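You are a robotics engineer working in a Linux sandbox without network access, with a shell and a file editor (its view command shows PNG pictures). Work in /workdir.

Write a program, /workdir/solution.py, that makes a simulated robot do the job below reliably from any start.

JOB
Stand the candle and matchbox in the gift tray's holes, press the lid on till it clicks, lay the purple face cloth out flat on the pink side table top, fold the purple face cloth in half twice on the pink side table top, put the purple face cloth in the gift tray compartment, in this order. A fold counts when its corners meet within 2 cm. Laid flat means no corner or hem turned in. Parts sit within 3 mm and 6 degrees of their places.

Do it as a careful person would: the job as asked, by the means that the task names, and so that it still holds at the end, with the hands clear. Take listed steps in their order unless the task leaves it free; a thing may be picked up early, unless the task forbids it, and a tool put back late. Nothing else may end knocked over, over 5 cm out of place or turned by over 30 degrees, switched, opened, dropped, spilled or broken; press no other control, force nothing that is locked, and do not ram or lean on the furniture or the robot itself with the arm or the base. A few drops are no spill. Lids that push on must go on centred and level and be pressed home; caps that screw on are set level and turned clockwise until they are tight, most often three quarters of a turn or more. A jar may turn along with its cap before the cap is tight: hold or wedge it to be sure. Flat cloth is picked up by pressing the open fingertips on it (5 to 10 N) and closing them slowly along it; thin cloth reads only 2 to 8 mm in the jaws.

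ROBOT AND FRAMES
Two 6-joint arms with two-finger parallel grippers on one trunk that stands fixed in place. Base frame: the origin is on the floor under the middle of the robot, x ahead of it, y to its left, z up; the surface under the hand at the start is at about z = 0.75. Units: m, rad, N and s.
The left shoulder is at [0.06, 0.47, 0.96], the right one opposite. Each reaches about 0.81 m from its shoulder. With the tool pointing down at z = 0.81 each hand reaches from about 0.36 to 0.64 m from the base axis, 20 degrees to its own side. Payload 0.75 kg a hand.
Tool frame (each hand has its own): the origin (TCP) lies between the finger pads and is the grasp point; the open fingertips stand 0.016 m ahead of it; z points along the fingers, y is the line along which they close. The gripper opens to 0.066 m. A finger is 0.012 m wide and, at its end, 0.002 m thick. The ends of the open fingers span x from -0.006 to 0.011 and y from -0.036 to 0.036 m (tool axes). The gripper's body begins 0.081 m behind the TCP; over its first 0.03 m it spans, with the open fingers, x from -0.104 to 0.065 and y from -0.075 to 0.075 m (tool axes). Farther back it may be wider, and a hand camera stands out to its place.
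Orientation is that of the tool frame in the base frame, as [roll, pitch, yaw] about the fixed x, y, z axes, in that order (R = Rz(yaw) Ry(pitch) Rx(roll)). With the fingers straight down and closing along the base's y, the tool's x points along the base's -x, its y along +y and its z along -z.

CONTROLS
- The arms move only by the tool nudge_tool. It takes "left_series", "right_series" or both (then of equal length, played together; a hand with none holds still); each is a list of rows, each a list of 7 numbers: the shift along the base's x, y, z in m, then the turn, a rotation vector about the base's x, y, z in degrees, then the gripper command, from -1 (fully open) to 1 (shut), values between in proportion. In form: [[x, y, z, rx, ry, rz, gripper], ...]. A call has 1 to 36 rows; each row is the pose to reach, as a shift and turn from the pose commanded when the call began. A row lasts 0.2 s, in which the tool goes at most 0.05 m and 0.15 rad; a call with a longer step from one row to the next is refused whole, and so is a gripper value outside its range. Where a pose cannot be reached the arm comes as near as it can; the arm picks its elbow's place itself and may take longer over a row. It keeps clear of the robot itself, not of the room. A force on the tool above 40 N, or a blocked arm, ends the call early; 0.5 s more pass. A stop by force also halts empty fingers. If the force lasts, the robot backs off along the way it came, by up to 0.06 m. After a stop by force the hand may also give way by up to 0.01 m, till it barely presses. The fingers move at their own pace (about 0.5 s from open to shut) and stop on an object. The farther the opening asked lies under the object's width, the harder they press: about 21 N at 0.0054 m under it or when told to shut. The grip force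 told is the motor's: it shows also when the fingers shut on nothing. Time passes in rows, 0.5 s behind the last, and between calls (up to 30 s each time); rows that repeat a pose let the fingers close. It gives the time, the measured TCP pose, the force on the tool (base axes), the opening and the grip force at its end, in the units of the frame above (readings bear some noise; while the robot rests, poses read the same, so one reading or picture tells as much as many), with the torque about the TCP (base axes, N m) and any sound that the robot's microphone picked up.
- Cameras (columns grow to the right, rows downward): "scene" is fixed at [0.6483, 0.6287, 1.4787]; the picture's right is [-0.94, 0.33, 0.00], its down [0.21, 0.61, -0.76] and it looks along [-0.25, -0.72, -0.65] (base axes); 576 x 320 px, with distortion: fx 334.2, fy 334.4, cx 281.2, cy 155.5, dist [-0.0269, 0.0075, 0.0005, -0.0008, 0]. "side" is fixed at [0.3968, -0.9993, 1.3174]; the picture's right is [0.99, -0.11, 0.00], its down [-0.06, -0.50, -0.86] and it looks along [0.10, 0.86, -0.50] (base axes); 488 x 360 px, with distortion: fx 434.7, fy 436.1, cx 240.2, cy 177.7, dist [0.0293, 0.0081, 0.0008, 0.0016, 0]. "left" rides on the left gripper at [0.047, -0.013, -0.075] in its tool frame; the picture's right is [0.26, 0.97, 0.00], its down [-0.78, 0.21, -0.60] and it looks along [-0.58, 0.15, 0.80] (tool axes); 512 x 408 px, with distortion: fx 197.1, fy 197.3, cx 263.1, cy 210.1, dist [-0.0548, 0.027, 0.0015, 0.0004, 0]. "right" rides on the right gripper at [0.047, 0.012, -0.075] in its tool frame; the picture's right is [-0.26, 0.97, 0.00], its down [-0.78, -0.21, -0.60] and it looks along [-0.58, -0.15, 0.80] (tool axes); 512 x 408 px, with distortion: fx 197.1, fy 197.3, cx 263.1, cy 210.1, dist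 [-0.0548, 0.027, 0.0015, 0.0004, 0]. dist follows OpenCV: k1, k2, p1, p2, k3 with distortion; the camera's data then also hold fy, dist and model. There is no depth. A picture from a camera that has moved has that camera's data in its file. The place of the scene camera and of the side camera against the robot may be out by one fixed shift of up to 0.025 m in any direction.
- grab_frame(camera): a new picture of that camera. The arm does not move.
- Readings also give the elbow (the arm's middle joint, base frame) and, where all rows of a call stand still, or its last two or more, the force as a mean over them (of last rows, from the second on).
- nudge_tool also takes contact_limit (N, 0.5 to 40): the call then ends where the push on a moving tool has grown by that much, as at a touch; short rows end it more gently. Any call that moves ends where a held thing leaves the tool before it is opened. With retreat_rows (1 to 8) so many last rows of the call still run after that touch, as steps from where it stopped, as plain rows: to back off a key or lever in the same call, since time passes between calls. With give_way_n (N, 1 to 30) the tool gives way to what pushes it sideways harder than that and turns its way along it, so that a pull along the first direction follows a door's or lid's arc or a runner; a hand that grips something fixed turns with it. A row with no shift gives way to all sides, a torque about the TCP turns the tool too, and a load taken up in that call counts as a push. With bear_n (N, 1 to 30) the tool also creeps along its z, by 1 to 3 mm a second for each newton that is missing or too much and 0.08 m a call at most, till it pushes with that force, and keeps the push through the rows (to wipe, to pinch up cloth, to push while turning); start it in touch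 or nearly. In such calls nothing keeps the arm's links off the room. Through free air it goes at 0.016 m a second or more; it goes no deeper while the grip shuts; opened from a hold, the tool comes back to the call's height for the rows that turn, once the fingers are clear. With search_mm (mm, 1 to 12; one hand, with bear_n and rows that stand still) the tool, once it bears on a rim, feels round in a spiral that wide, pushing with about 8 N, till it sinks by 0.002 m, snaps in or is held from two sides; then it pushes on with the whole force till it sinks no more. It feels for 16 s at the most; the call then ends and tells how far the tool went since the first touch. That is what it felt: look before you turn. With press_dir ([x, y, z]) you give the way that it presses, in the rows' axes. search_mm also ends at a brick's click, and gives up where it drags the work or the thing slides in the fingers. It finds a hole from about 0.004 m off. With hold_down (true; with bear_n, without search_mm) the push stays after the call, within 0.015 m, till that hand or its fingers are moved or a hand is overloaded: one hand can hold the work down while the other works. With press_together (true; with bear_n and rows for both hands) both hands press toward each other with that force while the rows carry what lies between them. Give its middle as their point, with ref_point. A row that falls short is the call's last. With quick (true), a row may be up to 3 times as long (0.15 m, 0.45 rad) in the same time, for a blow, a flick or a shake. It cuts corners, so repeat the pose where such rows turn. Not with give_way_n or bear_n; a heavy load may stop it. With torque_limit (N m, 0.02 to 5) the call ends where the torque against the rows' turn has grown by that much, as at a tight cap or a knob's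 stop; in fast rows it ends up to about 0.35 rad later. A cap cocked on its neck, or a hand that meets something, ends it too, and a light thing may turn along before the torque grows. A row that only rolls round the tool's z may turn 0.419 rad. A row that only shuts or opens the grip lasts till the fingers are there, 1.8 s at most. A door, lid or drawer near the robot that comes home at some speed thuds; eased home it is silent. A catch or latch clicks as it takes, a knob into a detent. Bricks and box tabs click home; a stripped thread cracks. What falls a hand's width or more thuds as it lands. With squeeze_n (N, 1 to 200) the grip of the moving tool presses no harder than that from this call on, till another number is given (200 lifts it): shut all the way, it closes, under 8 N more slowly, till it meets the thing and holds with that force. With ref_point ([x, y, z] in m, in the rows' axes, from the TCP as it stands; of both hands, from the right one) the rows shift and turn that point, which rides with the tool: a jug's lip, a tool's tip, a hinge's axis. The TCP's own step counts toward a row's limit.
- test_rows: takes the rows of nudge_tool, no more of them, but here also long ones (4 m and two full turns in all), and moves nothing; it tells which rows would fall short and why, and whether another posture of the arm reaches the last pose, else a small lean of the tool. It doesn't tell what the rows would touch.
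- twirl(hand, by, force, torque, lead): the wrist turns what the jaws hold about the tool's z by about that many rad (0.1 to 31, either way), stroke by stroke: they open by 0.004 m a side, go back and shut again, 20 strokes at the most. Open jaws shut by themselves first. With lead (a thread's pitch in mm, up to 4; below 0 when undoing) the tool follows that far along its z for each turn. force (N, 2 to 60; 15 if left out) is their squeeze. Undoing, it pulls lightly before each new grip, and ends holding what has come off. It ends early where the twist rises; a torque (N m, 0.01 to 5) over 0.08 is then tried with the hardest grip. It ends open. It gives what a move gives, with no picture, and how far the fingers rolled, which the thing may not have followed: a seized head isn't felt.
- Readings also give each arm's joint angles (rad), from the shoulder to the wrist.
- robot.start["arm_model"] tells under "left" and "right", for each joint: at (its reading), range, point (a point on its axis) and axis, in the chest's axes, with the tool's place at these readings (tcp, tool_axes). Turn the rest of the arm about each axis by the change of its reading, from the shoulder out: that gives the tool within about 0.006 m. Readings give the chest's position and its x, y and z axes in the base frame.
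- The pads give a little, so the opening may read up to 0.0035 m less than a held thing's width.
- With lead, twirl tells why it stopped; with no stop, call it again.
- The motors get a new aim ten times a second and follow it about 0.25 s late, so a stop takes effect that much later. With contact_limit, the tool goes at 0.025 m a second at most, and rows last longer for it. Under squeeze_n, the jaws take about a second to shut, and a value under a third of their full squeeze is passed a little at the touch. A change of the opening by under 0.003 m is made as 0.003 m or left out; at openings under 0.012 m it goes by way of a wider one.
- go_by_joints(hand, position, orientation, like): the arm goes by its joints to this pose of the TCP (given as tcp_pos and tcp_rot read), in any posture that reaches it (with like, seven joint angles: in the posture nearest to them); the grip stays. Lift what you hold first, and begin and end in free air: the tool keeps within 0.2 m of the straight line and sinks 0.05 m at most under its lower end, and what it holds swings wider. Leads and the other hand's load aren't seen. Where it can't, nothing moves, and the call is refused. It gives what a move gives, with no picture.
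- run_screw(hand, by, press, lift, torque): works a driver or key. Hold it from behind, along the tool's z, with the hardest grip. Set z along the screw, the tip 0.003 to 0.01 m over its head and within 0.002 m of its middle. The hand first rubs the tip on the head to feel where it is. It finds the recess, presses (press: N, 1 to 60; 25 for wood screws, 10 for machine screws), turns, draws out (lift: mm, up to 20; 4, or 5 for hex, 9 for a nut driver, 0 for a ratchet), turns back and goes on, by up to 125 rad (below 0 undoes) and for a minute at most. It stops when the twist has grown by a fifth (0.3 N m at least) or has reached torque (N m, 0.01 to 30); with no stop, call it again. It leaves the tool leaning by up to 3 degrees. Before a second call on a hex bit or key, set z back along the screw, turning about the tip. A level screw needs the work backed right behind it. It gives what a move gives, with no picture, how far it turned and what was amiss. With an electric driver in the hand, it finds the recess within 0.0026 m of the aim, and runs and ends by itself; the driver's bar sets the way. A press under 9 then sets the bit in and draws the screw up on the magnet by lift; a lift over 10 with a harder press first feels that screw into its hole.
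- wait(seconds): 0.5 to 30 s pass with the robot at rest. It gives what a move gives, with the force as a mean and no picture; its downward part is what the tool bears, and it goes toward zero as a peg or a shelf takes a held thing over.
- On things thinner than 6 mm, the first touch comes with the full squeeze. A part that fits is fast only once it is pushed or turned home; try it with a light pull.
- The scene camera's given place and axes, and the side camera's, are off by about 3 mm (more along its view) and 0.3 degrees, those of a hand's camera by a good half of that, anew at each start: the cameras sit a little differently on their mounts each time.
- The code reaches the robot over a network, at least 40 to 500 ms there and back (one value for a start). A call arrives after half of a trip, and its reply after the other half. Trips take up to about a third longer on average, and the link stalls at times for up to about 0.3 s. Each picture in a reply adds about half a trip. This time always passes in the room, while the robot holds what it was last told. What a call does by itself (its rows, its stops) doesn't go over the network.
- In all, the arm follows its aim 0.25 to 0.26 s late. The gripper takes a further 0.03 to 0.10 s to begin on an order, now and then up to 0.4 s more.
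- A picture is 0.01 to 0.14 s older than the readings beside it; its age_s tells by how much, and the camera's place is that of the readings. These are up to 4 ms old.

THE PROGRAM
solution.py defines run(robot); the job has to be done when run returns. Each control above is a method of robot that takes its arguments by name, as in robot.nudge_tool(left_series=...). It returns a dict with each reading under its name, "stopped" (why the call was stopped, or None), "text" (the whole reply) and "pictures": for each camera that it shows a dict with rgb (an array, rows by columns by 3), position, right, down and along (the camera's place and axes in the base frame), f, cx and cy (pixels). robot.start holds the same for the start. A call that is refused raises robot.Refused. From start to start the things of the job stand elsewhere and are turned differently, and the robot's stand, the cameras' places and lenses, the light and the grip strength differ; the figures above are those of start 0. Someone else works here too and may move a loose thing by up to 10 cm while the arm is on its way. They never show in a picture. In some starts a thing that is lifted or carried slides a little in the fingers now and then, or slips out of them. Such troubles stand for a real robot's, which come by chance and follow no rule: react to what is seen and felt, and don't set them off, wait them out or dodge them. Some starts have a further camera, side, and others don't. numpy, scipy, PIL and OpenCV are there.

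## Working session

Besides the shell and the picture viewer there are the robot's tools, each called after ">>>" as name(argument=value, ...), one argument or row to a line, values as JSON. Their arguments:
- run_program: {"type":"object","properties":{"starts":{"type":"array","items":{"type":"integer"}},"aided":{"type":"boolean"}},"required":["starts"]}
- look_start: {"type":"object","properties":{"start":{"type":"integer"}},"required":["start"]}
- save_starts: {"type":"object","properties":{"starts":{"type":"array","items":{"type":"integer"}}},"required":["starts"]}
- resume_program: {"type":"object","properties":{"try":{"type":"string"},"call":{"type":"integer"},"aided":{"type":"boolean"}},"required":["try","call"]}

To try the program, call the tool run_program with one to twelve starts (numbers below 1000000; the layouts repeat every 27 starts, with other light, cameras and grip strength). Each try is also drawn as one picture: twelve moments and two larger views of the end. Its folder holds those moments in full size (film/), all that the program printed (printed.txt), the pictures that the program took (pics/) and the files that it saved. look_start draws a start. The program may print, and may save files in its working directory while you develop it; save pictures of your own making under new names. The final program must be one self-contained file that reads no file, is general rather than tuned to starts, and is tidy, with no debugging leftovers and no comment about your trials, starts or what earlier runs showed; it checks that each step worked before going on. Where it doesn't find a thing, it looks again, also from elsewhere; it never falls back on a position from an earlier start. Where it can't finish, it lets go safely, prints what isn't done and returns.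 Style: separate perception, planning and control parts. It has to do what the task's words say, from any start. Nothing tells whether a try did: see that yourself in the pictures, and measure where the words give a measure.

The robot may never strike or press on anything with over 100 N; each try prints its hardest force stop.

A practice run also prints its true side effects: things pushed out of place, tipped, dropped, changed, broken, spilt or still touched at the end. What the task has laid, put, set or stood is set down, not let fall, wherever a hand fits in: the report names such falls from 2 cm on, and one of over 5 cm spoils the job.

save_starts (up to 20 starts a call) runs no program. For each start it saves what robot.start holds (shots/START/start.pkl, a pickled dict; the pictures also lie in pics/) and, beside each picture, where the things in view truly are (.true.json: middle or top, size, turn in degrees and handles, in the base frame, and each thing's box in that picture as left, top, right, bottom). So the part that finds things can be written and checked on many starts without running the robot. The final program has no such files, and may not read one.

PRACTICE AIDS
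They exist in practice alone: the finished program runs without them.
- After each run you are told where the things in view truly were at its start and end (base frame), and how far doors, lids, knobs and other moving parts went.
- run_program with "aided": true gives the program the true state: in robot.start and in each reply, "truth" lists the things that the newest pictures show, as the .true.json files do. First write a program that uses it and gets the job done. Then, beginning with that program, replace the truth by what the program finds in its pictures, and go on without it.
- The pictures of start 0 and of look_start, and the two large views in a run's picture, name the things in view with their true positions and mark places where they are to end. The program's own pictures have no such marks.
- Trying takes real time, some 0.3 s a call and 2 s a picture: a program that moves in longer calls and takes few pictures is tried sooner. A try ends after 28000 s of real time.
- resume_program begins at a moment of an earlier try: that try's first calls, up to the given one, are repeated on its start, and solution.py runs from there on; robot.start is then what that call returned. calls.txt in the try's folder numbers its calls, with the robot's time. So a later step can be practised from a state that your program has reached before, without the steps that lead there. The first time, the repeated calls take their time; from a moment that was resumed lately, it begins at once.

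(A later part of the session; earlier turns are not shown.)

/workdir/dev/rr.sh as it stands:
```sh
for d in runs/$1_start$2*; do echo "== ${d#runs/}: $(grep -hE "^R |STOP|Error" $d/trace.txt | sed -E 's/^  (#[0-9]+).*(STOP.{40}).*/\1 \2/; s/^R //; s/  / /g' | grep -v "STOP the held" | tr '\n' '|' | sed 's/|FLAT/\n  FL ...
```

```bash
cd /workdir; cat dev/src/44_cloth_plan.py
```

```text
@dataclass
class Pinch:
    """A way to pick up cloth: the inner finger presses on spot, and the outer one comes along inward."""

    side: str
    corner: Corner
    spot: np.ndarray
    inward: np.ndarray
    gap: float
    pose: np.ndarray


class ClothWork:
    """Brings the cloth over to the free part of the table, flattens it, folds it and packs it."""

    GAP, DEPTH, MARGIN = 0.048, 0.036, 0.011
    MOST_LEAN = 0.64
    HANG = 0.32

    def __init__(self, hands):
        self.hands, self.world = hands, hands.world
        self.chance = np.random.default_rng(0)
        self.near = self.stack = None

    @property
    def origin(self):
        wall = carry(invert(self.world.table) @ self.world.tray, np.c_[rectangle(TRAY_HALF), np.zeros(4)])
        return np.array([-TABLE_HALF[0], wall[:, 1].max()])

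    def place(self, depth, across):
        """A point of the plan by its distances from the table's near edge and from the tray."""
        return carry(self.world.table, np.r_[self.origin + [depth, across], 0])[:2]

    def measure(self, points):
        """The reverse of place."""
        return carry(invert(self.world.table), at_height(points))[..., :2] - self.origin

    def in_order(self, corners):
        """Counter-clockwise corners, beginning with the near right one."""
        return np.roll(corners, -np.argmin(self.measure(corners).sum(axis=1)), axis=0)

    # ---- Looking

    def find(self):
        """Look for the cloth from one place after another."""
        spots = [("right", spot) for spot in lookouts(self.world)] + [("left", at_height(self.place(0.15, 0.2)))]
        for side, spot in [("scene", None)] + spots:
            if side in SIDES:
                view = self.view_from_above(side, spot)
            else:
                view = View(self.hands.picture(side))
                view.table = view.region(self.world.table_outline())
            points = cloth_points(view, self.world)
            if len(points):
                self.near = points[:, :2].mean(axis=0)
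                yield
        raise Unfinished("the cloth was not found")

    def view_from_above(self, side, spot):
        hands, other = self.hands, SIDES[side == "left"]
        hands.gap[side] = FULL_OPENING
        hands.travel({side: hands.viewpoint(side, at_height(spot), 0.42), other: hands.rest(other)})
        return hands.look(side)

    def survey(self, layers=1):
        """The cloth's outline, from as many views as it takes."""
        hands, heights = self.hands, layer_heights(layers) + (layers > 1) * self.world.floor(self.near)
        side = "left" if self.measure(self.near)[1] > -0.05 else "right"
        views = [self.view_from_above(side, self.near)]
        outline = Outline(views, self.near, heights)
        while outline.area and not outline.whole and len(views) < 3:
            views.append(hands.look_at(side, at_height(outline.points[outline.cut].mean(axis=0)), 0.36))
            outline = Outline(views, outline.middle, heights)
        if outline.area:
            self.near = outline.middle
        return outline

    def corner_near(self, side, point, within):
        """The corner that a hand's camera shows near a point, or None."""
        return Outline([self.hands.look(side)], point, reach=0.07).corner_near(point, within)

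    # ---- Picking up and letting go

    def plan_pinch(self, side, corner, wanted=None, gap=GAP):
        """The pinch at a corner that the hand can make with its jaws closing nearest to a direction."""
        first, second = unit(corner.runs)
        wanted = corner.inward if wanted is None else wanted
        options = [(share, unit(first + share * (second - first))) for share in np.linspace(0, 1, 9)]
        for share, inward in sorted(options, key=lambda option: -option[1] @ wanted):
            aside = unit(corner.inward - (corner.inward @ inward) * inward) * abs(2 * share - 1)
            spot = corner.point + self.DEPTH * inward + self.MARGIN * aside
            pinch = self.pinch_at(side, corner, spot, inward, gap)
            if pinch:
                return pinch
        return None

    def pinch_at(self, side, corner, spot, inward, gap, step=0.0):
        """A pinch that the hand can make, or None. The inner finger stands higher than the outer by step."""
        middle = spot - inward * gap / 2
        azimuth = self.world.linkage[side].azimuth(middle)
        yaw = azimuth + wrap(bearing(inward) + np.pi / 2 - azimuth, np.pi)
        floors = {self.world.floor(spot - way * inward) for way in np.arange(-0.006, gap + 0.006, 0.003)}
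        if self.measure(spot)[0] < 0.008 or len(floors) > 1:
            return None
        for lean in sorted(np.arange(-0.4, self.MOST_LEAN + 0.01, 0.04), key=abs):
            rotation = leaning(leaning(upright(yaw), lean, yaw), np.arcsin(step / gap), bearing(inward))
            pose = tip_pose(at_height(middle, self.world.floor(spot) + 0.003 + step / 2), rotation)
            shut = shifted(pose, np.r_[spot - middle, 0.02])
            if (self.hands.reaches(side, pose) and self.hands.reaches(side, shut)
                    and self.world.is_free(np.r_[hand_points(pose, gap), hand_points(shut, 0)])):
                return Pinch(side, corner, spot, inward, gap, pose)
        return None

    def hover(self, pinches, height=0.1):
        hands = self.hands
        hands.gap.update({pinch.side: pinch.gap for pinch in pinches})
        goals = {side: self.hands.rest(side) for side in SIDES}
        goals.update({pinch.side: hands.within_reach(pinch.side, shifted(pinch.pose, UP * height)) for pinch in pinches})
        return hands.travel(goals)

    def look_closely(self, pinch):
        """The pinch, planned anew from the hand's own picture of its corner."""
        corner = self.corner_near(pinch.side, pinch.corner.point, 0.025)
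        close = corner and pinch.corner.doubt is not None and self.plan_pinch(pinch.side, corner, pinch.inward, pinch.gap)
        return close or pinch

    def pick_up(self, pinches, layers=0):
        """Make the pinches, and note where the inner fingers came down. If one fails, all let go."""
        hands, sides = self.hands, [pinch.side for pinch in pinches]
        hands.touch({pinch.side: pinch.pose for pinch in pinches}, 7)
        for pinch in pinches:
            pinch.spot = self.world.tip(pinch.side)[:2] + pinch.inward * pinch.gap / 2
            if layers:
                self.world.felt_height(pinch.side, 0.003 * layers)
        hands.slide_jaws({pinch.side: np.r_[pinch.inward, 0] for pinch in pinches}, 0, 7)
        hands.shift(sides, UP * 0.035)
        if not all(map(hands.holds, sides)):
            self.let_go(sides)
            return False
        return True

    def pick_up_corners(self, pinches):
        self.hover(pinches)
        return self.pick_up([self.look_closely(pinch) for pinch in pinches])

    def let_go(self, sides, sweep=np.zeros(2), gap=0.045):
        """Open the jaws, brush along the table by sweep and lift the hands."""
        hands = self.hands
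        hands.grip(sides, gap)
        poses = {side: shifted(self.world.tool(side), np.r_[sweep, 0]) for side in sides}
        hands.follow({side: [pose, shifted(pose, UP * 0.02 - 0.05 * pose[:3, 2])] for side, pose in poses.items()}, 0.02)

    def holding(self, side, point, height, yaw, lean=0.0):
        """The most upright free pose with the fingertips over a point, leaning away from the shoulder."""
        tip = at_height(point, height)
        azimuth = self.world.linkage[side].azimuth(tip)
        poses = [hand_pose(tip, yaw, angle, azimuth)
                 for angle in sorted(np.arange(-0.4, 0.95, 0.03), key=lambda angle: abs(angle - lean))]
        poses = [pose for pose in poses if self.hands.reaches(side, pose)] or [self.hands.within_reach(side, poses[-1])]
        return next((pose for pose in poses if self.world.is_free(hand_points(pose, 0.02))), poses[0])

    def holding_both(self, middle, hem, height, yaws):
        """Poses for both hands at the ends of a hem, leaning apart if they need the room."""
        for lean in np.arange(0.1, 0.8, 0.1):
            poses = {side: self.holding(side, middle + sign * hem / 2, height, yaws[side], lean)
                     for side, sign in zip(SIDES, (1, -1))}
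            if distance_between(poses) > 0.055:
                break
        return poses

    def carry_both(self, steps, pace=0.03):
        """Take both hands through a list of pose pairs. Tells whether both still hold the cloth."""
        self.hands.follow({side: [step[side] for step in steps] for side in SIDES}, pace)
        return all(map(self.hands.holds, SIDES))

    def hem(self):
        return (self.world.tip("left") - self.world.tip("right"))[:2]

    # ---- Flattening

    def lay_by_corner(self, side):
        """Lift the cloth by the one point that a hand holds, and trail it out over the free part of the table."""
        start = self.world.tip(side)[:2]
        over, first, end = (self.place(*spot) for spot in (
            ((0.06, 0.17), (0.06, 0.23), (0.27, 0.08)) if side == "right" else ((0.26, 0.33), (0.23, 0.29), (0.05, 0.08))))
        rest = self.place(0.26, -0.2) if self.measure(start)[1] < -0.2 else (start + over) / 2
        way = [(start, 0.3), (rest, 0.42), (over, 0.39), (first, 0.28), ((first + end) / 2, 0.12), (end, 0.018)]
        azimuth = self.world.linkage[side].azimuth
        self.hands.follow({side: [self.holding(side, point, height, azimuth(point)) for point, height in way]}, 0.03)
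        if self.hands.holds(side):
            self.near = (over + end) / 2
        else:
            self.near = self.world.tip(side)[:2]
        self.let_go([side])

    def stretch(self):
        """Move the hands apart until the cloth between them stops them. Returns the span."""
        spans = [np.linalg.norm(self.hem())]
        while spans[-1] < 0.28 and all(map(self.hands.holds, SIDES)):
            self.hands.shift(["left"], np.r_[0.012 * unit(self.hem()), 0], 0.004)
            spans.append(np.linalg.norm(self.hem()))
            if len(spans) > 2 and spans[-1] - spans[-2] < 0.007:
                break
        return spans[-1] - 0.004

    def spread(self):
        """Hang the cloth from both hands, pull its top edge straight and draw it over the table's edge."""
        world = self.world
        hem, start = self.hem(), (world.tip("left") + world.tip("right"))[:2] / 2
        across = self.place(0, 1) - self.place(0, 0)
        swing, span = wrap(bearing(across) - bearing(hem)), np.linalg.norm(hem)
        hang = self.place(0.14, 0.062 + min(span, 0.2) / 2)
        first = {side: yaw_of(world.tool(side)) for side in SIDES}
        yaws = {side: np.clip(wrap(first[side] + swing), *limits)
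                for side, limits in zip(SIDES, ((-1.6, 0.8), (-0.8, 1.6)))}
        steps = [self.holding_both(start + share * (hang - start),
                                   heading(bearing(hem) + share * swing) * (span - share * max(0.01, span - 0.2)), height,
                                   {side: first[side] + share * (yaws[side] - first[side]) for side in SIDES})
                 for share, height in ((0.05, 0.08), (0.3, 0.2), (0.6, 0.28), (1, self.HANG))]
        if self.carry_both(steps):
            span = self.stretch()
            far = np.clip(PLATFORM[0] + 0.33 - self.place(0, 0)[0], 0.268, 0.305)
            way = [(-0.015, 0.31), (-0.015, 0.13), (0.1, 0.04), (far - 0.03, 0.025), (far, 0.016)]
            steps = [self.holding_both(self.place(depth, 0.062 + span / 2), span * across, height, yaws)
                     for depth, height in way]
        if all(map(self.hands.holds, SIDES)) and self.carry_both(steps):
            self.near = self.place(0.16, 0.062 + span / 2)
            return self.let_go(SIDES, self.place(0.01, 0) - self.place(0, 0))
        self.recover()

    def recover(self):
        """Lay the cloth down after a hand has lost it."""
        holders = [side for side in SIDES if self.hands.holds(side)][:1]
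        empty = [side for side in SIDES if side not in holders]
        self.hands.grip(empty, 0.045)
        self.hands.travel({side: self.hands.rest(side) for side in empty}, 0.2)
        for side in holders:
            self.lay_by_corner(side)

    def rate_pair(self, a, b):
        """How likely it is that holding two points of the outline leads to a flat cloth."""
        length, way = np.linalg.norm(b.point - a.point), unit(b.point - a.point)
        trust = [0.0 if corner.doubt is None else 0.15 + 0.85 / (1 + (corner.doubt / 4.5) ** 4) for corner in (a, b)]
        runs = [min(1, max(corner.runs @ toward * (unit(corner.runs) @ toward > 0.97)) / length)
                for corner, toward in ((a, way), (b, -way))]
        is_hem = np.exp(-((length - CLOTH_SIDE) / 0.018) ** 2) * min(trust) * (0.5 + sum(runs))
        return 2 * is_hem + np.dot(trust, 1 + 0.7 * np.square(runs)) + 10 * min(length, 0.24) - 2.5 * (length > 0.29)

    def choose_pair(self, outline, luck):
        """Pinches for both hands at the most promising two points, or None."""
        points = outline.corners + list(outline.edge_points())
        pairs = [(self.rate_pair(a, b) + 0.3 * unit(b.point - a.point)[1] + luck * self.chance.normal(), i, j)
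                 for i, a in enumerate(points) for j, b in enumerate(points)
                 if np.linalg.norm(b.point - a.point) > 0.14 and b.point[1] > a.point[1] - 0.03]
        plan = cache(lambda side, index: self.plan_pinch(side, points[index]))
        for _, i, j in sorted(pairs, reverse=True):
            pinches = [plan("right", i), plan("left", j)]
            if all(pinches) and np.linalg.norm(pinches[0].spot - pinches[1].spot) > 0.12:
                poses = {pinch.side: shifted(pinch.pose, np.r_[pinch.inward * pinch.gap / 2, 0]) for pinch in pinches}
                if distance_between(poses, self.GAP) > 0.045:
                    return pinches
        return None

    def pinch_anywhere(self, outline):
        """A pinch at some point of the outline, or failing that inside it."""
        points = list(outline.edge_points())
        for index in self.chance.permutation(len(points)):
            point = points[index]
            for depth, side in product((self.DEPTH, 0.07), SIDES):
                pinch = self.pinch_at(side, point, point.point + depth * point.inward, point.inward, self.GAP)
                if pinch:
                    return pinch
        raise Unfinished("the cloth is out of reach")

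    def flat_corners(self, outline):
        """The cloth's corners if it lies flat, from the near right one counter-clockwise, or None."""
        if not outline.whole:
            return None
        corners = outline.box()
        sides = np.linalg.norm(corners - np.roll(corners, 1, axis=0), axis=1)
        if sides.min() < CLOTH_SIDE - 0.011 or outline.misfit(corners) > 0.009:
            return None
        return self.in_order(corners)

    def flatten(self):
        """Work the cloth until it lies flat where it can be folded. Returns its corners."""
        stale, search = 0, self.find()
        for _ in range(30):
            outline = self.near is not None and self.survey()
            if not outline or outline.area < 0.004:
                next(search)
                continue
            corners = self.flat_corners(outline)
            if corners is not None and self.has_room(corners):
                return corners
            stale += 1
            pair = self.choose_pair(outline, 0.1 * stale) if stale < 5 else None
            if pair:
                if self.pick_up_corners(pair):
                    self.spread()
                continue
            stale = 0
            singles = [self.plan_pinch(side, corner) for corner in outline.corners for side in SIDES]
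            single = min(filter(None, singles), key=lambda pinch: pinch.corner.doubt + self.chance.normal(), default=None)
            single = single or self.pinch_anywhere(outline)
            if self.pick_up_corners([single]):
                self.lay_by_corner(single.side)
        raise Unfinished("the cloth does not lie flat")

    # ---- Folding

    AIM1, AIM2 = np.array([[0.008, 0.008], [0.005, 0.0]]), np.array([0.008, 0.0])
    RELEASE, PIN = 0.052, 4

    def has_room(self, corners):
        """Whether the hands can take the near corners and lay them on the far ones."""
        return self.measure(corners)[:, 0].max() < 0.333 and self.fold_pinches(corners) is not None

    def fold_pinches(self, corners):
        """Pinches for the two near corners, closing along the sides, or None."""
        pinches = []
        for side, (near, far, other) in (("right", corners[[0, 1, 3]]), ("left", corners[[3, 2, 0]])):
            pinches.append(self.plan_pinch(side, Corner(near, np.array([other - near, far - near]), 0.0), far - near))
        return pinches if all(pinches) else None

    def laying(self, side, tip, rotation, way):
        """A pose with the fingertips at tip, from which one finger is free to open along a way."""
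        spare = np.r_[self.RELEASE / 2 * way, 0.01]
        for lean in np.arange(0, 0.6, 0.04):
            pose = self.hands.posture(side, tip, leaning(rotation, lean, bearing(self.world.table[:, 0])), spare)
            if self.world.is_free(hand_points(shifted(pose, spare - 0.02 * UP), self.RELEASE)):
                break
        return pose

    def arc(self, pinches, ends, way, steps):
        """Carry pinched cloth through shares of the way to its ends, at given heights. The jaws end up mirrored."""
        paths = {}
        for pinch, end in zip(pinches, ends):
            spin = 2 * wrap(bearing(way) - bearing(pinch.inward))
            paths[pinch.side] = [self.laying(pinch.side, at_height(pinch.spot + share * (end - pinch.spot), height),
                                             turn(UP * share * spin) @ pinch.pose[:3, :3], way)
                                 for share, height in steps]
        self.hands.follow(paths, 0.02)
        return {side: path[-1] for side, path in paths.items()}

    def release(self, sides, way):
        """Pin the cloth with one finger of each hand while the other opens along a way, and lift the hands."""
        hands = self.hands
        hands.press(sides, self.PIN, 1.2)
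        jaws = {side: self.world.tool(side)[:3, 1] for side in sides}
        hands.slide_jaws({side: -np.sign(axis[:2] @ way) * axis for side, axis in jaws.items()}, self.RELEASE, self.PIN)
        hands.shift(sides, UP * 0.07)

    def fold_over(self, pinches, ends, way, height, aim_anew):
        """Fold pinched cloth over, and aim anew when it is nearly there."""
        self.arc(pinches, ends, way, [(0.12, 0.06), (0.45, 0.105), (0.72, 0.075), (0.86, height + 0.028)])
        self.hands.settle(self.arc(pinches, aim_anew(), way, [(0.96, height + 0.012), (1, height)]), 0.002, 2)
        self.release([pinch.side for pinch in pinches], way)

    def first_fold(self, corners):
        """Lay the near hem on the far one, with the slack that it will lose inside the second fold."""
        pinches = self.fold_pinches(corners)
        self.hover(pinches)
        pinches = [self.look_closely(pinch) for pinch in pinches]
        if not self.pick_up(pinches, 1):
            return
        way = unit(corners[1] + corners[2] - corners[0] - corners[3])
        offsets = np.array([pinch.spot - pinch.corner.point for pinch in pinches])
        offsets += self.AIM1 @ [way, left_of(way)] - 2 * np.outer(offsets @ way, way)

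        def aim_anew():
            seen = [self.corner_near(pinch.side, far, 0.03) for pinch, far in zip(pinches, corners[1:3])]
            return [corner.point if corner else far for corner, far in zip(seen, corners[1:3])] + offsets

        self.near = corners.mean(axis=0) + way * CLOTH_SIDE / 4
        self.fold_over(pinches, corners[1:3] + offsets, way, 0.018, aim_anew)

    def second_fold(self, corners):
        """Lay the strip's right end on its left one, so that the crease faces the tray."""
        way = unit(corners[3] - corners[0])
        start = corners[0] - left_of(way) * CLOTH_SIDE / 4
        pinch = self.pinch_at("left", None, start + 0.042 * way, way, 0.056, 0.005)
        if not pinch:
            return
        self.hover([pinch])

        def end_shift(ends):
            view = self.hands.look("left")
            return way * Outline([view], ends.mean(axis=0), layer_heights(2), 0.1).edge_shift(ends, way)

        start = start + end_shift(corners[:2])
        if not self.pick_up([pinch]):
            return
        offset = pinch.spot - start
        end = (corners[3] - left_of(way) * CLOTH_SIDE / 4 + offset - 2 * (offset @ way) * way
               + self.AIM2 @ [way, left_of(way)])
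        self.near = corners.mean(axis=0) + way * CLOTH_SIDE / 4
        self.fold_over([pinch], [end], way, 0.026, lambda: [end + end_shift(corners[2:])])

    def folded_corners(self, layers):
        """The corners of the cloth's outline if that fits a neat stack of so many layers, else None."""
        outline = self.survey(layers)
        if not outline.whole:
            return None
        corners = self.in_order(outline.box())
        sides = np.linalg.norm(corners - np.roll(corners, -1, axis=0), axis=1)
        expected = np.tile([0.141, 0.275 if layers == 2 else 0.147], 2)
        return corners if np.abs(sides - expected).max() < 0.02 and outline.misfit(corners) < 0.025 else None

    def fold(self):
        """Lay the cloth out and fold it twice, beginning again if a fold turns out badly."""
        for _ in range(8):
            self.first_fold(self.flatten())
            strip = self.folded_corners(2)
            if strip is not None:
                self.second_fold(strip)
                self.stack = self.folded_corners(4)
                if self.stack is not None:
                    return
        raise Unfinished("the folds did not come out neatly")

    # ---- Packing

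    PACK_DEPTH, PACK_STEP, PACK_PIN, PACK_HIGH = 0.048, 0.012, True, 0.06

    def slide(self, side, corners, goal):
        """Press the open fingers on the folded cloth, and draw it to a place and square to the tray."""
        hands, middle = self.hands, corners.mean(axis=0)
        spin = wrap(bearing(self.world.tray[:, 0]) - bearing(corners[1] + corners[2] - corners[0] - corners[3]), np.pi / 2)
        hands.gap[side] = FULL_OPENING
        pose = self.laying(side, at_height(middle, self.world.floor(middle) + 0.016),
                           upright(self.world.linkage[side].azimuth(middle)), unit(goal - middle))
        self.hover([Pinch(side, None, middle, None, FULL_OPENING, pose)], 0.04)
        hands.touch({side: pose}, 3)
        hands.drag(side, np.r_[goal - middle, 0, UP * spin], 3)
        hands.shift([side], UP * 0.07)
        self.near = goal

    def pack(self, corners):
        """Pinch all layers at their crease, and draw them over the tray's wall into the compartment."""
        hands, middle = self.hands, corners.mean(axis=0)
        way = unit(corners[2] + corners[3] - corners[0] - corners[1])
        spot = corners[:2].mean(axis=0) + self.PACK_DEPTH * way
        pinch = self.pinch_at("right", None, spot, way, FULL_OPENING, self.PACK_STEP)
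        if not pinch:
            return
        self.hover([pinch])
        hands.look("right")
        if not self.pick_up([pinch]):
            return
        self.near = self.world.in_tray(COMPARTMENT)[:2]
        goal = self.near + pinch.spot - middle
        H = self.PACK_HIGH
        steps = [(pinch.spot - 0.02 * way, H), (goal + 0.05 * way, H), (goal, 0.035)]
        hands.follow({"right": [hands.posture("right", at_height(*step), pinch.pose[:3, :3]) for step in steps]}, 0.015)
        if self.PACK_PIN:
            return self.release(["right"], -way)
        hands.grip(["right"], FULL_OPENING, 4, {"right": np.r_[-way * 0.03, 0.004]})
        hands.shift(["right"], UP * 0.08)

    def stow(self):
        """Bring the folded cloth into the compartment."""
        for _ in range(3):
            self.slide("left", self.stack, self.place(self.measure(self.world.in_tray(COMPARTMENT)[:2])[0], 0.118))
            self.stack = self.folded_corners(4)
            if self.stack is not None:
                self.pack(self.stack)
                self.stack = self.folded_corners(4)
            if self.stack is None:
                self.fold()
            elif all(self.world.floor(corner) == TRAY_FLOOR for corner in self.stack):
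                return
        raise Unfinished("the cloth is not in the compartment")
```

```bash
cd /workdir; cat dev/e16.py; cat dev/t40.py; python3 dev/t40.py '027*'; sh dev/rr.sh 027
```

```text
REC = []
def rec(cw, tag, look=True, **k):
    if look: cw.hands.picture('scene')
    w = cw.world
    REC.append(dict(tag=tag, rep=cw.rep, start=START, T=_T()[cw.idx], tips=np.array([w.tip(s) for s in SIDES[::-1]]), tools=[w.tool(s) for s in SIDES[::-1]], widths=[w.opening[s] for s in SIDES[::-1]], tray=w.tray, table=w.table, n=cw.hands.robot.n, **k))
    _pk.dump(REC, open('rec.pkl', 'wb'))
CW = []
def _staged(): return CW and getattr(CW[0], 'stage', '') in ('first', 'second', 'pack')
spy(ClothWork, 'pick_up', lambda s, r, pinches, *a: _staged() and rec(s, s.stage + ' lifted', spots=[p.spot for p in pinches], seen=[p.corner and p.corner.point for p in pinches], inward=[p.inward for p in pinches]))
spy(Hands, 'slide_jaws', before=lambda s, still, gap, force: _staged() and gap > 0 and rec(CW[0], CW[0].stage + ' low'))
spy(ClothWork, 'arc', lambda s, r, pinches, ends, way, steps: len(steps) == 2 and rec(s, s.stage + ' aim', False, ends=np.array(ends), way=way))
spy(Hands, 'look', lambda s, v, side, *a: _staged() and not getattr(CW[0], 'surveying', 0) and keep('%d %s %s %s' % (CW[0].rep, 'aim' if s.gap[side] == 0 else 'hover', CW[0].stage, side), [v], CW[0]))
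spy(ClothWork, 'survey', lambda s, *a: setattr(s, 'surveying', 0), lambda s, *a: setattr(s, 'surveying', 1))
def run(robot):
    hands = Hands(robot, World(robot.start)); get_bearings(hands); w = hands.world; hands.look_at('right', lookouts(w)[1], 0.37)
    cw = ClothWork(hands); CW.append(cw); rng = np.random.default_rng(START); U = lambda a, b: rng.uniform(a, b) / 1e3
    for cw.rep in range(REPS):
        if robot.n > 130 * REPS: break
        cw.stage = ''; corners = cw.flatten()
        p = choose(rng, U, cw.rep); cw.__dict__.update(p)
        rec(cw, 'flat', False, box=corners, aim1=cw.AIM1, aim2=cw.AIM2, release=cw.RELEASE, p=p, open=truth('cloth')['lies_open'])
        cw.first_fold(corners); box = cw.folded_corners(2); rec(cw, 'first', False, box=box)
        if box is None: continue
        cw.RELEASE = 0.058; cw.second_fold(box); box = cw.folded_corners(4); rec(cw, 'second', False, box=box)
        if box is None: continue
        cw.slide('left', box, cw.place(cw.measure(w.in_tray(COMPARTMENT)[:2])[0], 0.118)); box = cw.folded_corners(4); rec(cw, 'slide', False, box=box)
        if box is None: continue
        cw.pack(box); box = cw.folded_corners(4); rec(cw, 'pack', False, box=box)
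REPS = 2
def choose(rng, U, rep):
    return dict(AIM1=np.array([[0.008, U(4, 14)], [0.005, U(-4, 4)]]), AIM2=np.array([0.008, 0]), RELEASE=0.052,
                PACK_DEPTH=rng.choice([0.04, 0.052]), PACK_STEP=rng.choice([0.008, 0.016]), PACK_PIN=bool((rep + START) % 2))
import glob,pickle,numpy as np,sys
np.set_printoptions(linewidth=200,precision=1,suppress=True)
def loadreps(pat):
    reps=[]
    for d in sorted(glob.glob('/workdir/runs/'+pat)):
        try: R=pickle.load(open(d+'/rec.pkl','rb'))
        except Exception as e: print(d,e); continue
        by={}
        for r in R: by.setdefault(r['rep'],{})[r['tag']]=r
        reps+= [by[k] for k in sorted(by)]
    return reps
def tf(r,P):
    Rm=r['table'][:2,:2]; return (np.asarray(P)[...,:2])@Rm
def axes(rep):
    T=rep['flat']['T'][:,:2]; w=T[1]+T[2]-T[0]-T[3]; w/=np.linalg.norm(w); return np.array([w,[-w[1],w[0]]])
def abt(rep,tag):
    T=rep[tag]['T'][:,:2]@axes(rep).T*1e3
    return T[0]-T[1],T[3]-T[2],T[2]-T[1]
def spread(rep,tag):
    T=rep[tag]['T'][:,:2]; return np.linalg.norm(T[:,None]-T,axis=2).max()*1e3
def spread3(rep,tag):
    T=rep[tag]['T']; return np.linalg.norm(T[:,None]-T,axis=2).max()*1e3
if __name__=='__main__':
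  reps=loadreps(sys.argv[1])
  print(len(reps))
  for r in reps:
    f=r['flat']; s='%d.%d n%3d '%(f['start'],f['rep'],f['n'])
    if 'first' in r:
        A,B,_=abt(r,'first'); s+='aim %s rel %d | e0 %s e3 %s %s'%(np.round(f['aim1'].ravel()*1e3).astype(int),f['release']*1e3,np.round(A).astype(int),np.round(B).astype(int),'' if r['first']['box'] is not None else 'NO')
    for tag in ('second','pack'):
        if tag in r:
            A,B,T=abt(r,tag); s+=' |%s %s %d %s'%(tag[0],np.round(np.r_[A,B,T]).astype(int),spread(r,tag),'' if r[tag]['box'] is not None else 'NO')
    print(s.replace('[ ','[').replace('[ ','['))
16
54.0 n 72 aim [8 6 5 0] rel 52 | e0 [-8  9] e3 [-1  1]  |s [-2 15 -1 -1 -1 10] 15  |p [-7 15 -1 -4 -8 16] 17 
54.1 n214 aim [8 10  5 -3] rel 52 | e0 [1 18] e3 [-4 -10]  |s [2  0 -3 -9  2 11] 11  |p [-1  8 -3 -7  0 15] 15 
55.0 n 48 aim [8 12  5  3] rel 52 | e0 [8 15] e3 [-3  0]  |s [5 9 0 1 0 6] 10  |p [-2 13 -5  0 -2 13] 14 
55.1 n277 aim [8 6 5 0] rel 52 | e0 [-6 10] e3 [-8  2]  |s [-2 13 -3  1 -3  8] 13  |p [-9 19 -3  0 -9 17] 21 
56.0 n 71 aim [8 11  5 -4] rel 52 | e0 [-8 14] e3 [-4  0]  |s [-6 13 -3 -3 -3 11] 13  |p [-8 14 -1 -2 -9 15] 17 
56.1 n254 aim [8 11  5  0] rel 52 | e0 [-3 21] e3 [-15  -5]  |s [1  -2 -15  -2   6 -10] 15  |p [-4  -2 -16  -8  -2   2] 18 
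57.0 n 46 aim [8 11  5  0] rel 52 | e0 [6 18] e3 [-6 -4]  |s [10 -8 -4 -4  1  6] 16  |p [9 -6 -5 -2 -1  4] 17 NO
57.1 n160 aim [8  7  5 -1] rel 52 | e0 [1 15] e3 [-8 -3]  |s [1  15  -8  -3  -6 273] 273 NO
58.0 n 70 aim [8 7 5 3] rel 52 | e0 [5 13] e3 [-1  4]  |s [8 12  0  3  2  6] 14  |p [1 13  2 -1 -8 11] 13 
58.1 n203 aim [8 6 5 3] rel 52 | e0 [8 13] e3 [-5  7]  |s [9  6 -5  7  9  0] 11  |p [4  7 -2  2  2  3] 8 
59.0 n 68 aim [8 10  5  3] rel 52 | e0 [7 21] e3 [-9  3]  |s [-13 -10  -7   2   3   9] 24  |p [2  -9 -10  -4  14  13] 25 
59.1 n195 aim [8  8  5 -3] rel 52 | e0 [2 16] e3 [-3  2]  |s [7  1 -5  2  2  2] 10  |p [-1   7  -2  -8 -10  19] 21 
62.0 n 92 aim [8 10  5  2] rel 52 | e0 [-5 12] e3 [-15  -5]  |s [-5  12 -15  -5  -6 267] 267 NO
62.1 n260 aim [8 7 5 2] rel 52 | e0 [-3 26] e3 [-2 -11]  |s [-3  26  -2 -11 -13 277] 276 NO
65.0 n 94 aim [8 4 5 0] rel 52 | e0 [11  6] e3 [-4 -2]  |s [21 10  0 -1 13  1] 23  |p [11 12 -1  2  8 -3] 16 
65.1 n263 aim [8 6 5 4] rel 52 | e0 [4 14] e3 [-5  1]  |s [4  14  -5   1   5 272] 273 NO
== 027_start54: FLAT 72 1.0 [9,57,290,322]|first [-8,9] [-1,1]|second 15|slide 15|w True [12.2]|pack 17
  FLAT 214 1.0 [10,66,297,332]|first [2,18] [-4,-10]|second 11|slide 12|w True [12.6]|pack 15|
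== 027_start55: FLAT 48 1.0 [4,42,291,309]|first [8,15] [-3,0]|second 10|slide 10|w True [9.2]|pack 15
  FLAT 277 1.0 [19,67,320,317]|first [-5,10] [-8,3]|second 13|slide 13|w True [7.8]|pack 21|
== 027_start56: FLAT 71 1.0 [17,58,309,317]|first [-7,14] [-4,0]|second 14|slide 14|w True [12.8]|pack 17
  FLAT 254 1.0 [24,59,310,329]|first [-2,21] [-15,-5]|second 15|slide 16|w True [9]|pack 19|
== 027_start57: FLAT 46 1.0 [9,46,291,311]|first [6,18] [-6,-4]|second 17|slide 17|w True [12.4]|pack NO 17
  FLAT 160 1.0 [27,2,280,298]|first [0,15] [-8,-4]|second NO 273|
== 027_start58: FLAT 70 1.0 [19,51,309,310]|first [6,13] [-1,4]|second 14|slide 14|w True [12.9]|pack 14
  FLAT 203 1.0 [24,55,325,305]|first [9,12] [-4,7]|second 11|slide 11|w True [11.7]|pack 9|
== 027_start59: FLAT 68 1.0 [17,40,289,320]|first [7,21] [-9,3]|second 25|slide 25|w True [11.1]|pack 25
  FLAT 195 1.0 [14,57,307,316]|first [3,16] [-3,2]|second 10|slide 11|w True [9.7]|pack 22|
== 027_start62: FLAT 92 1.0 [51,25,317,312]|first [-5,12] [-15,-6]|second NO 267
  FLAT 260 0.97 [64,15,313,309]|first [-5,26] [-1,-11]|second NO 277|
== 027_start65: FLAT 94 1.0 [49,58,322,337]|first [11,6] [-4,-2]|second 23|slide 22|w True [8.6]|pack 16
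  FLAT 263 1.0 [54,23,319,310]|first [3,14] [-5,1]|second NO 273|
```

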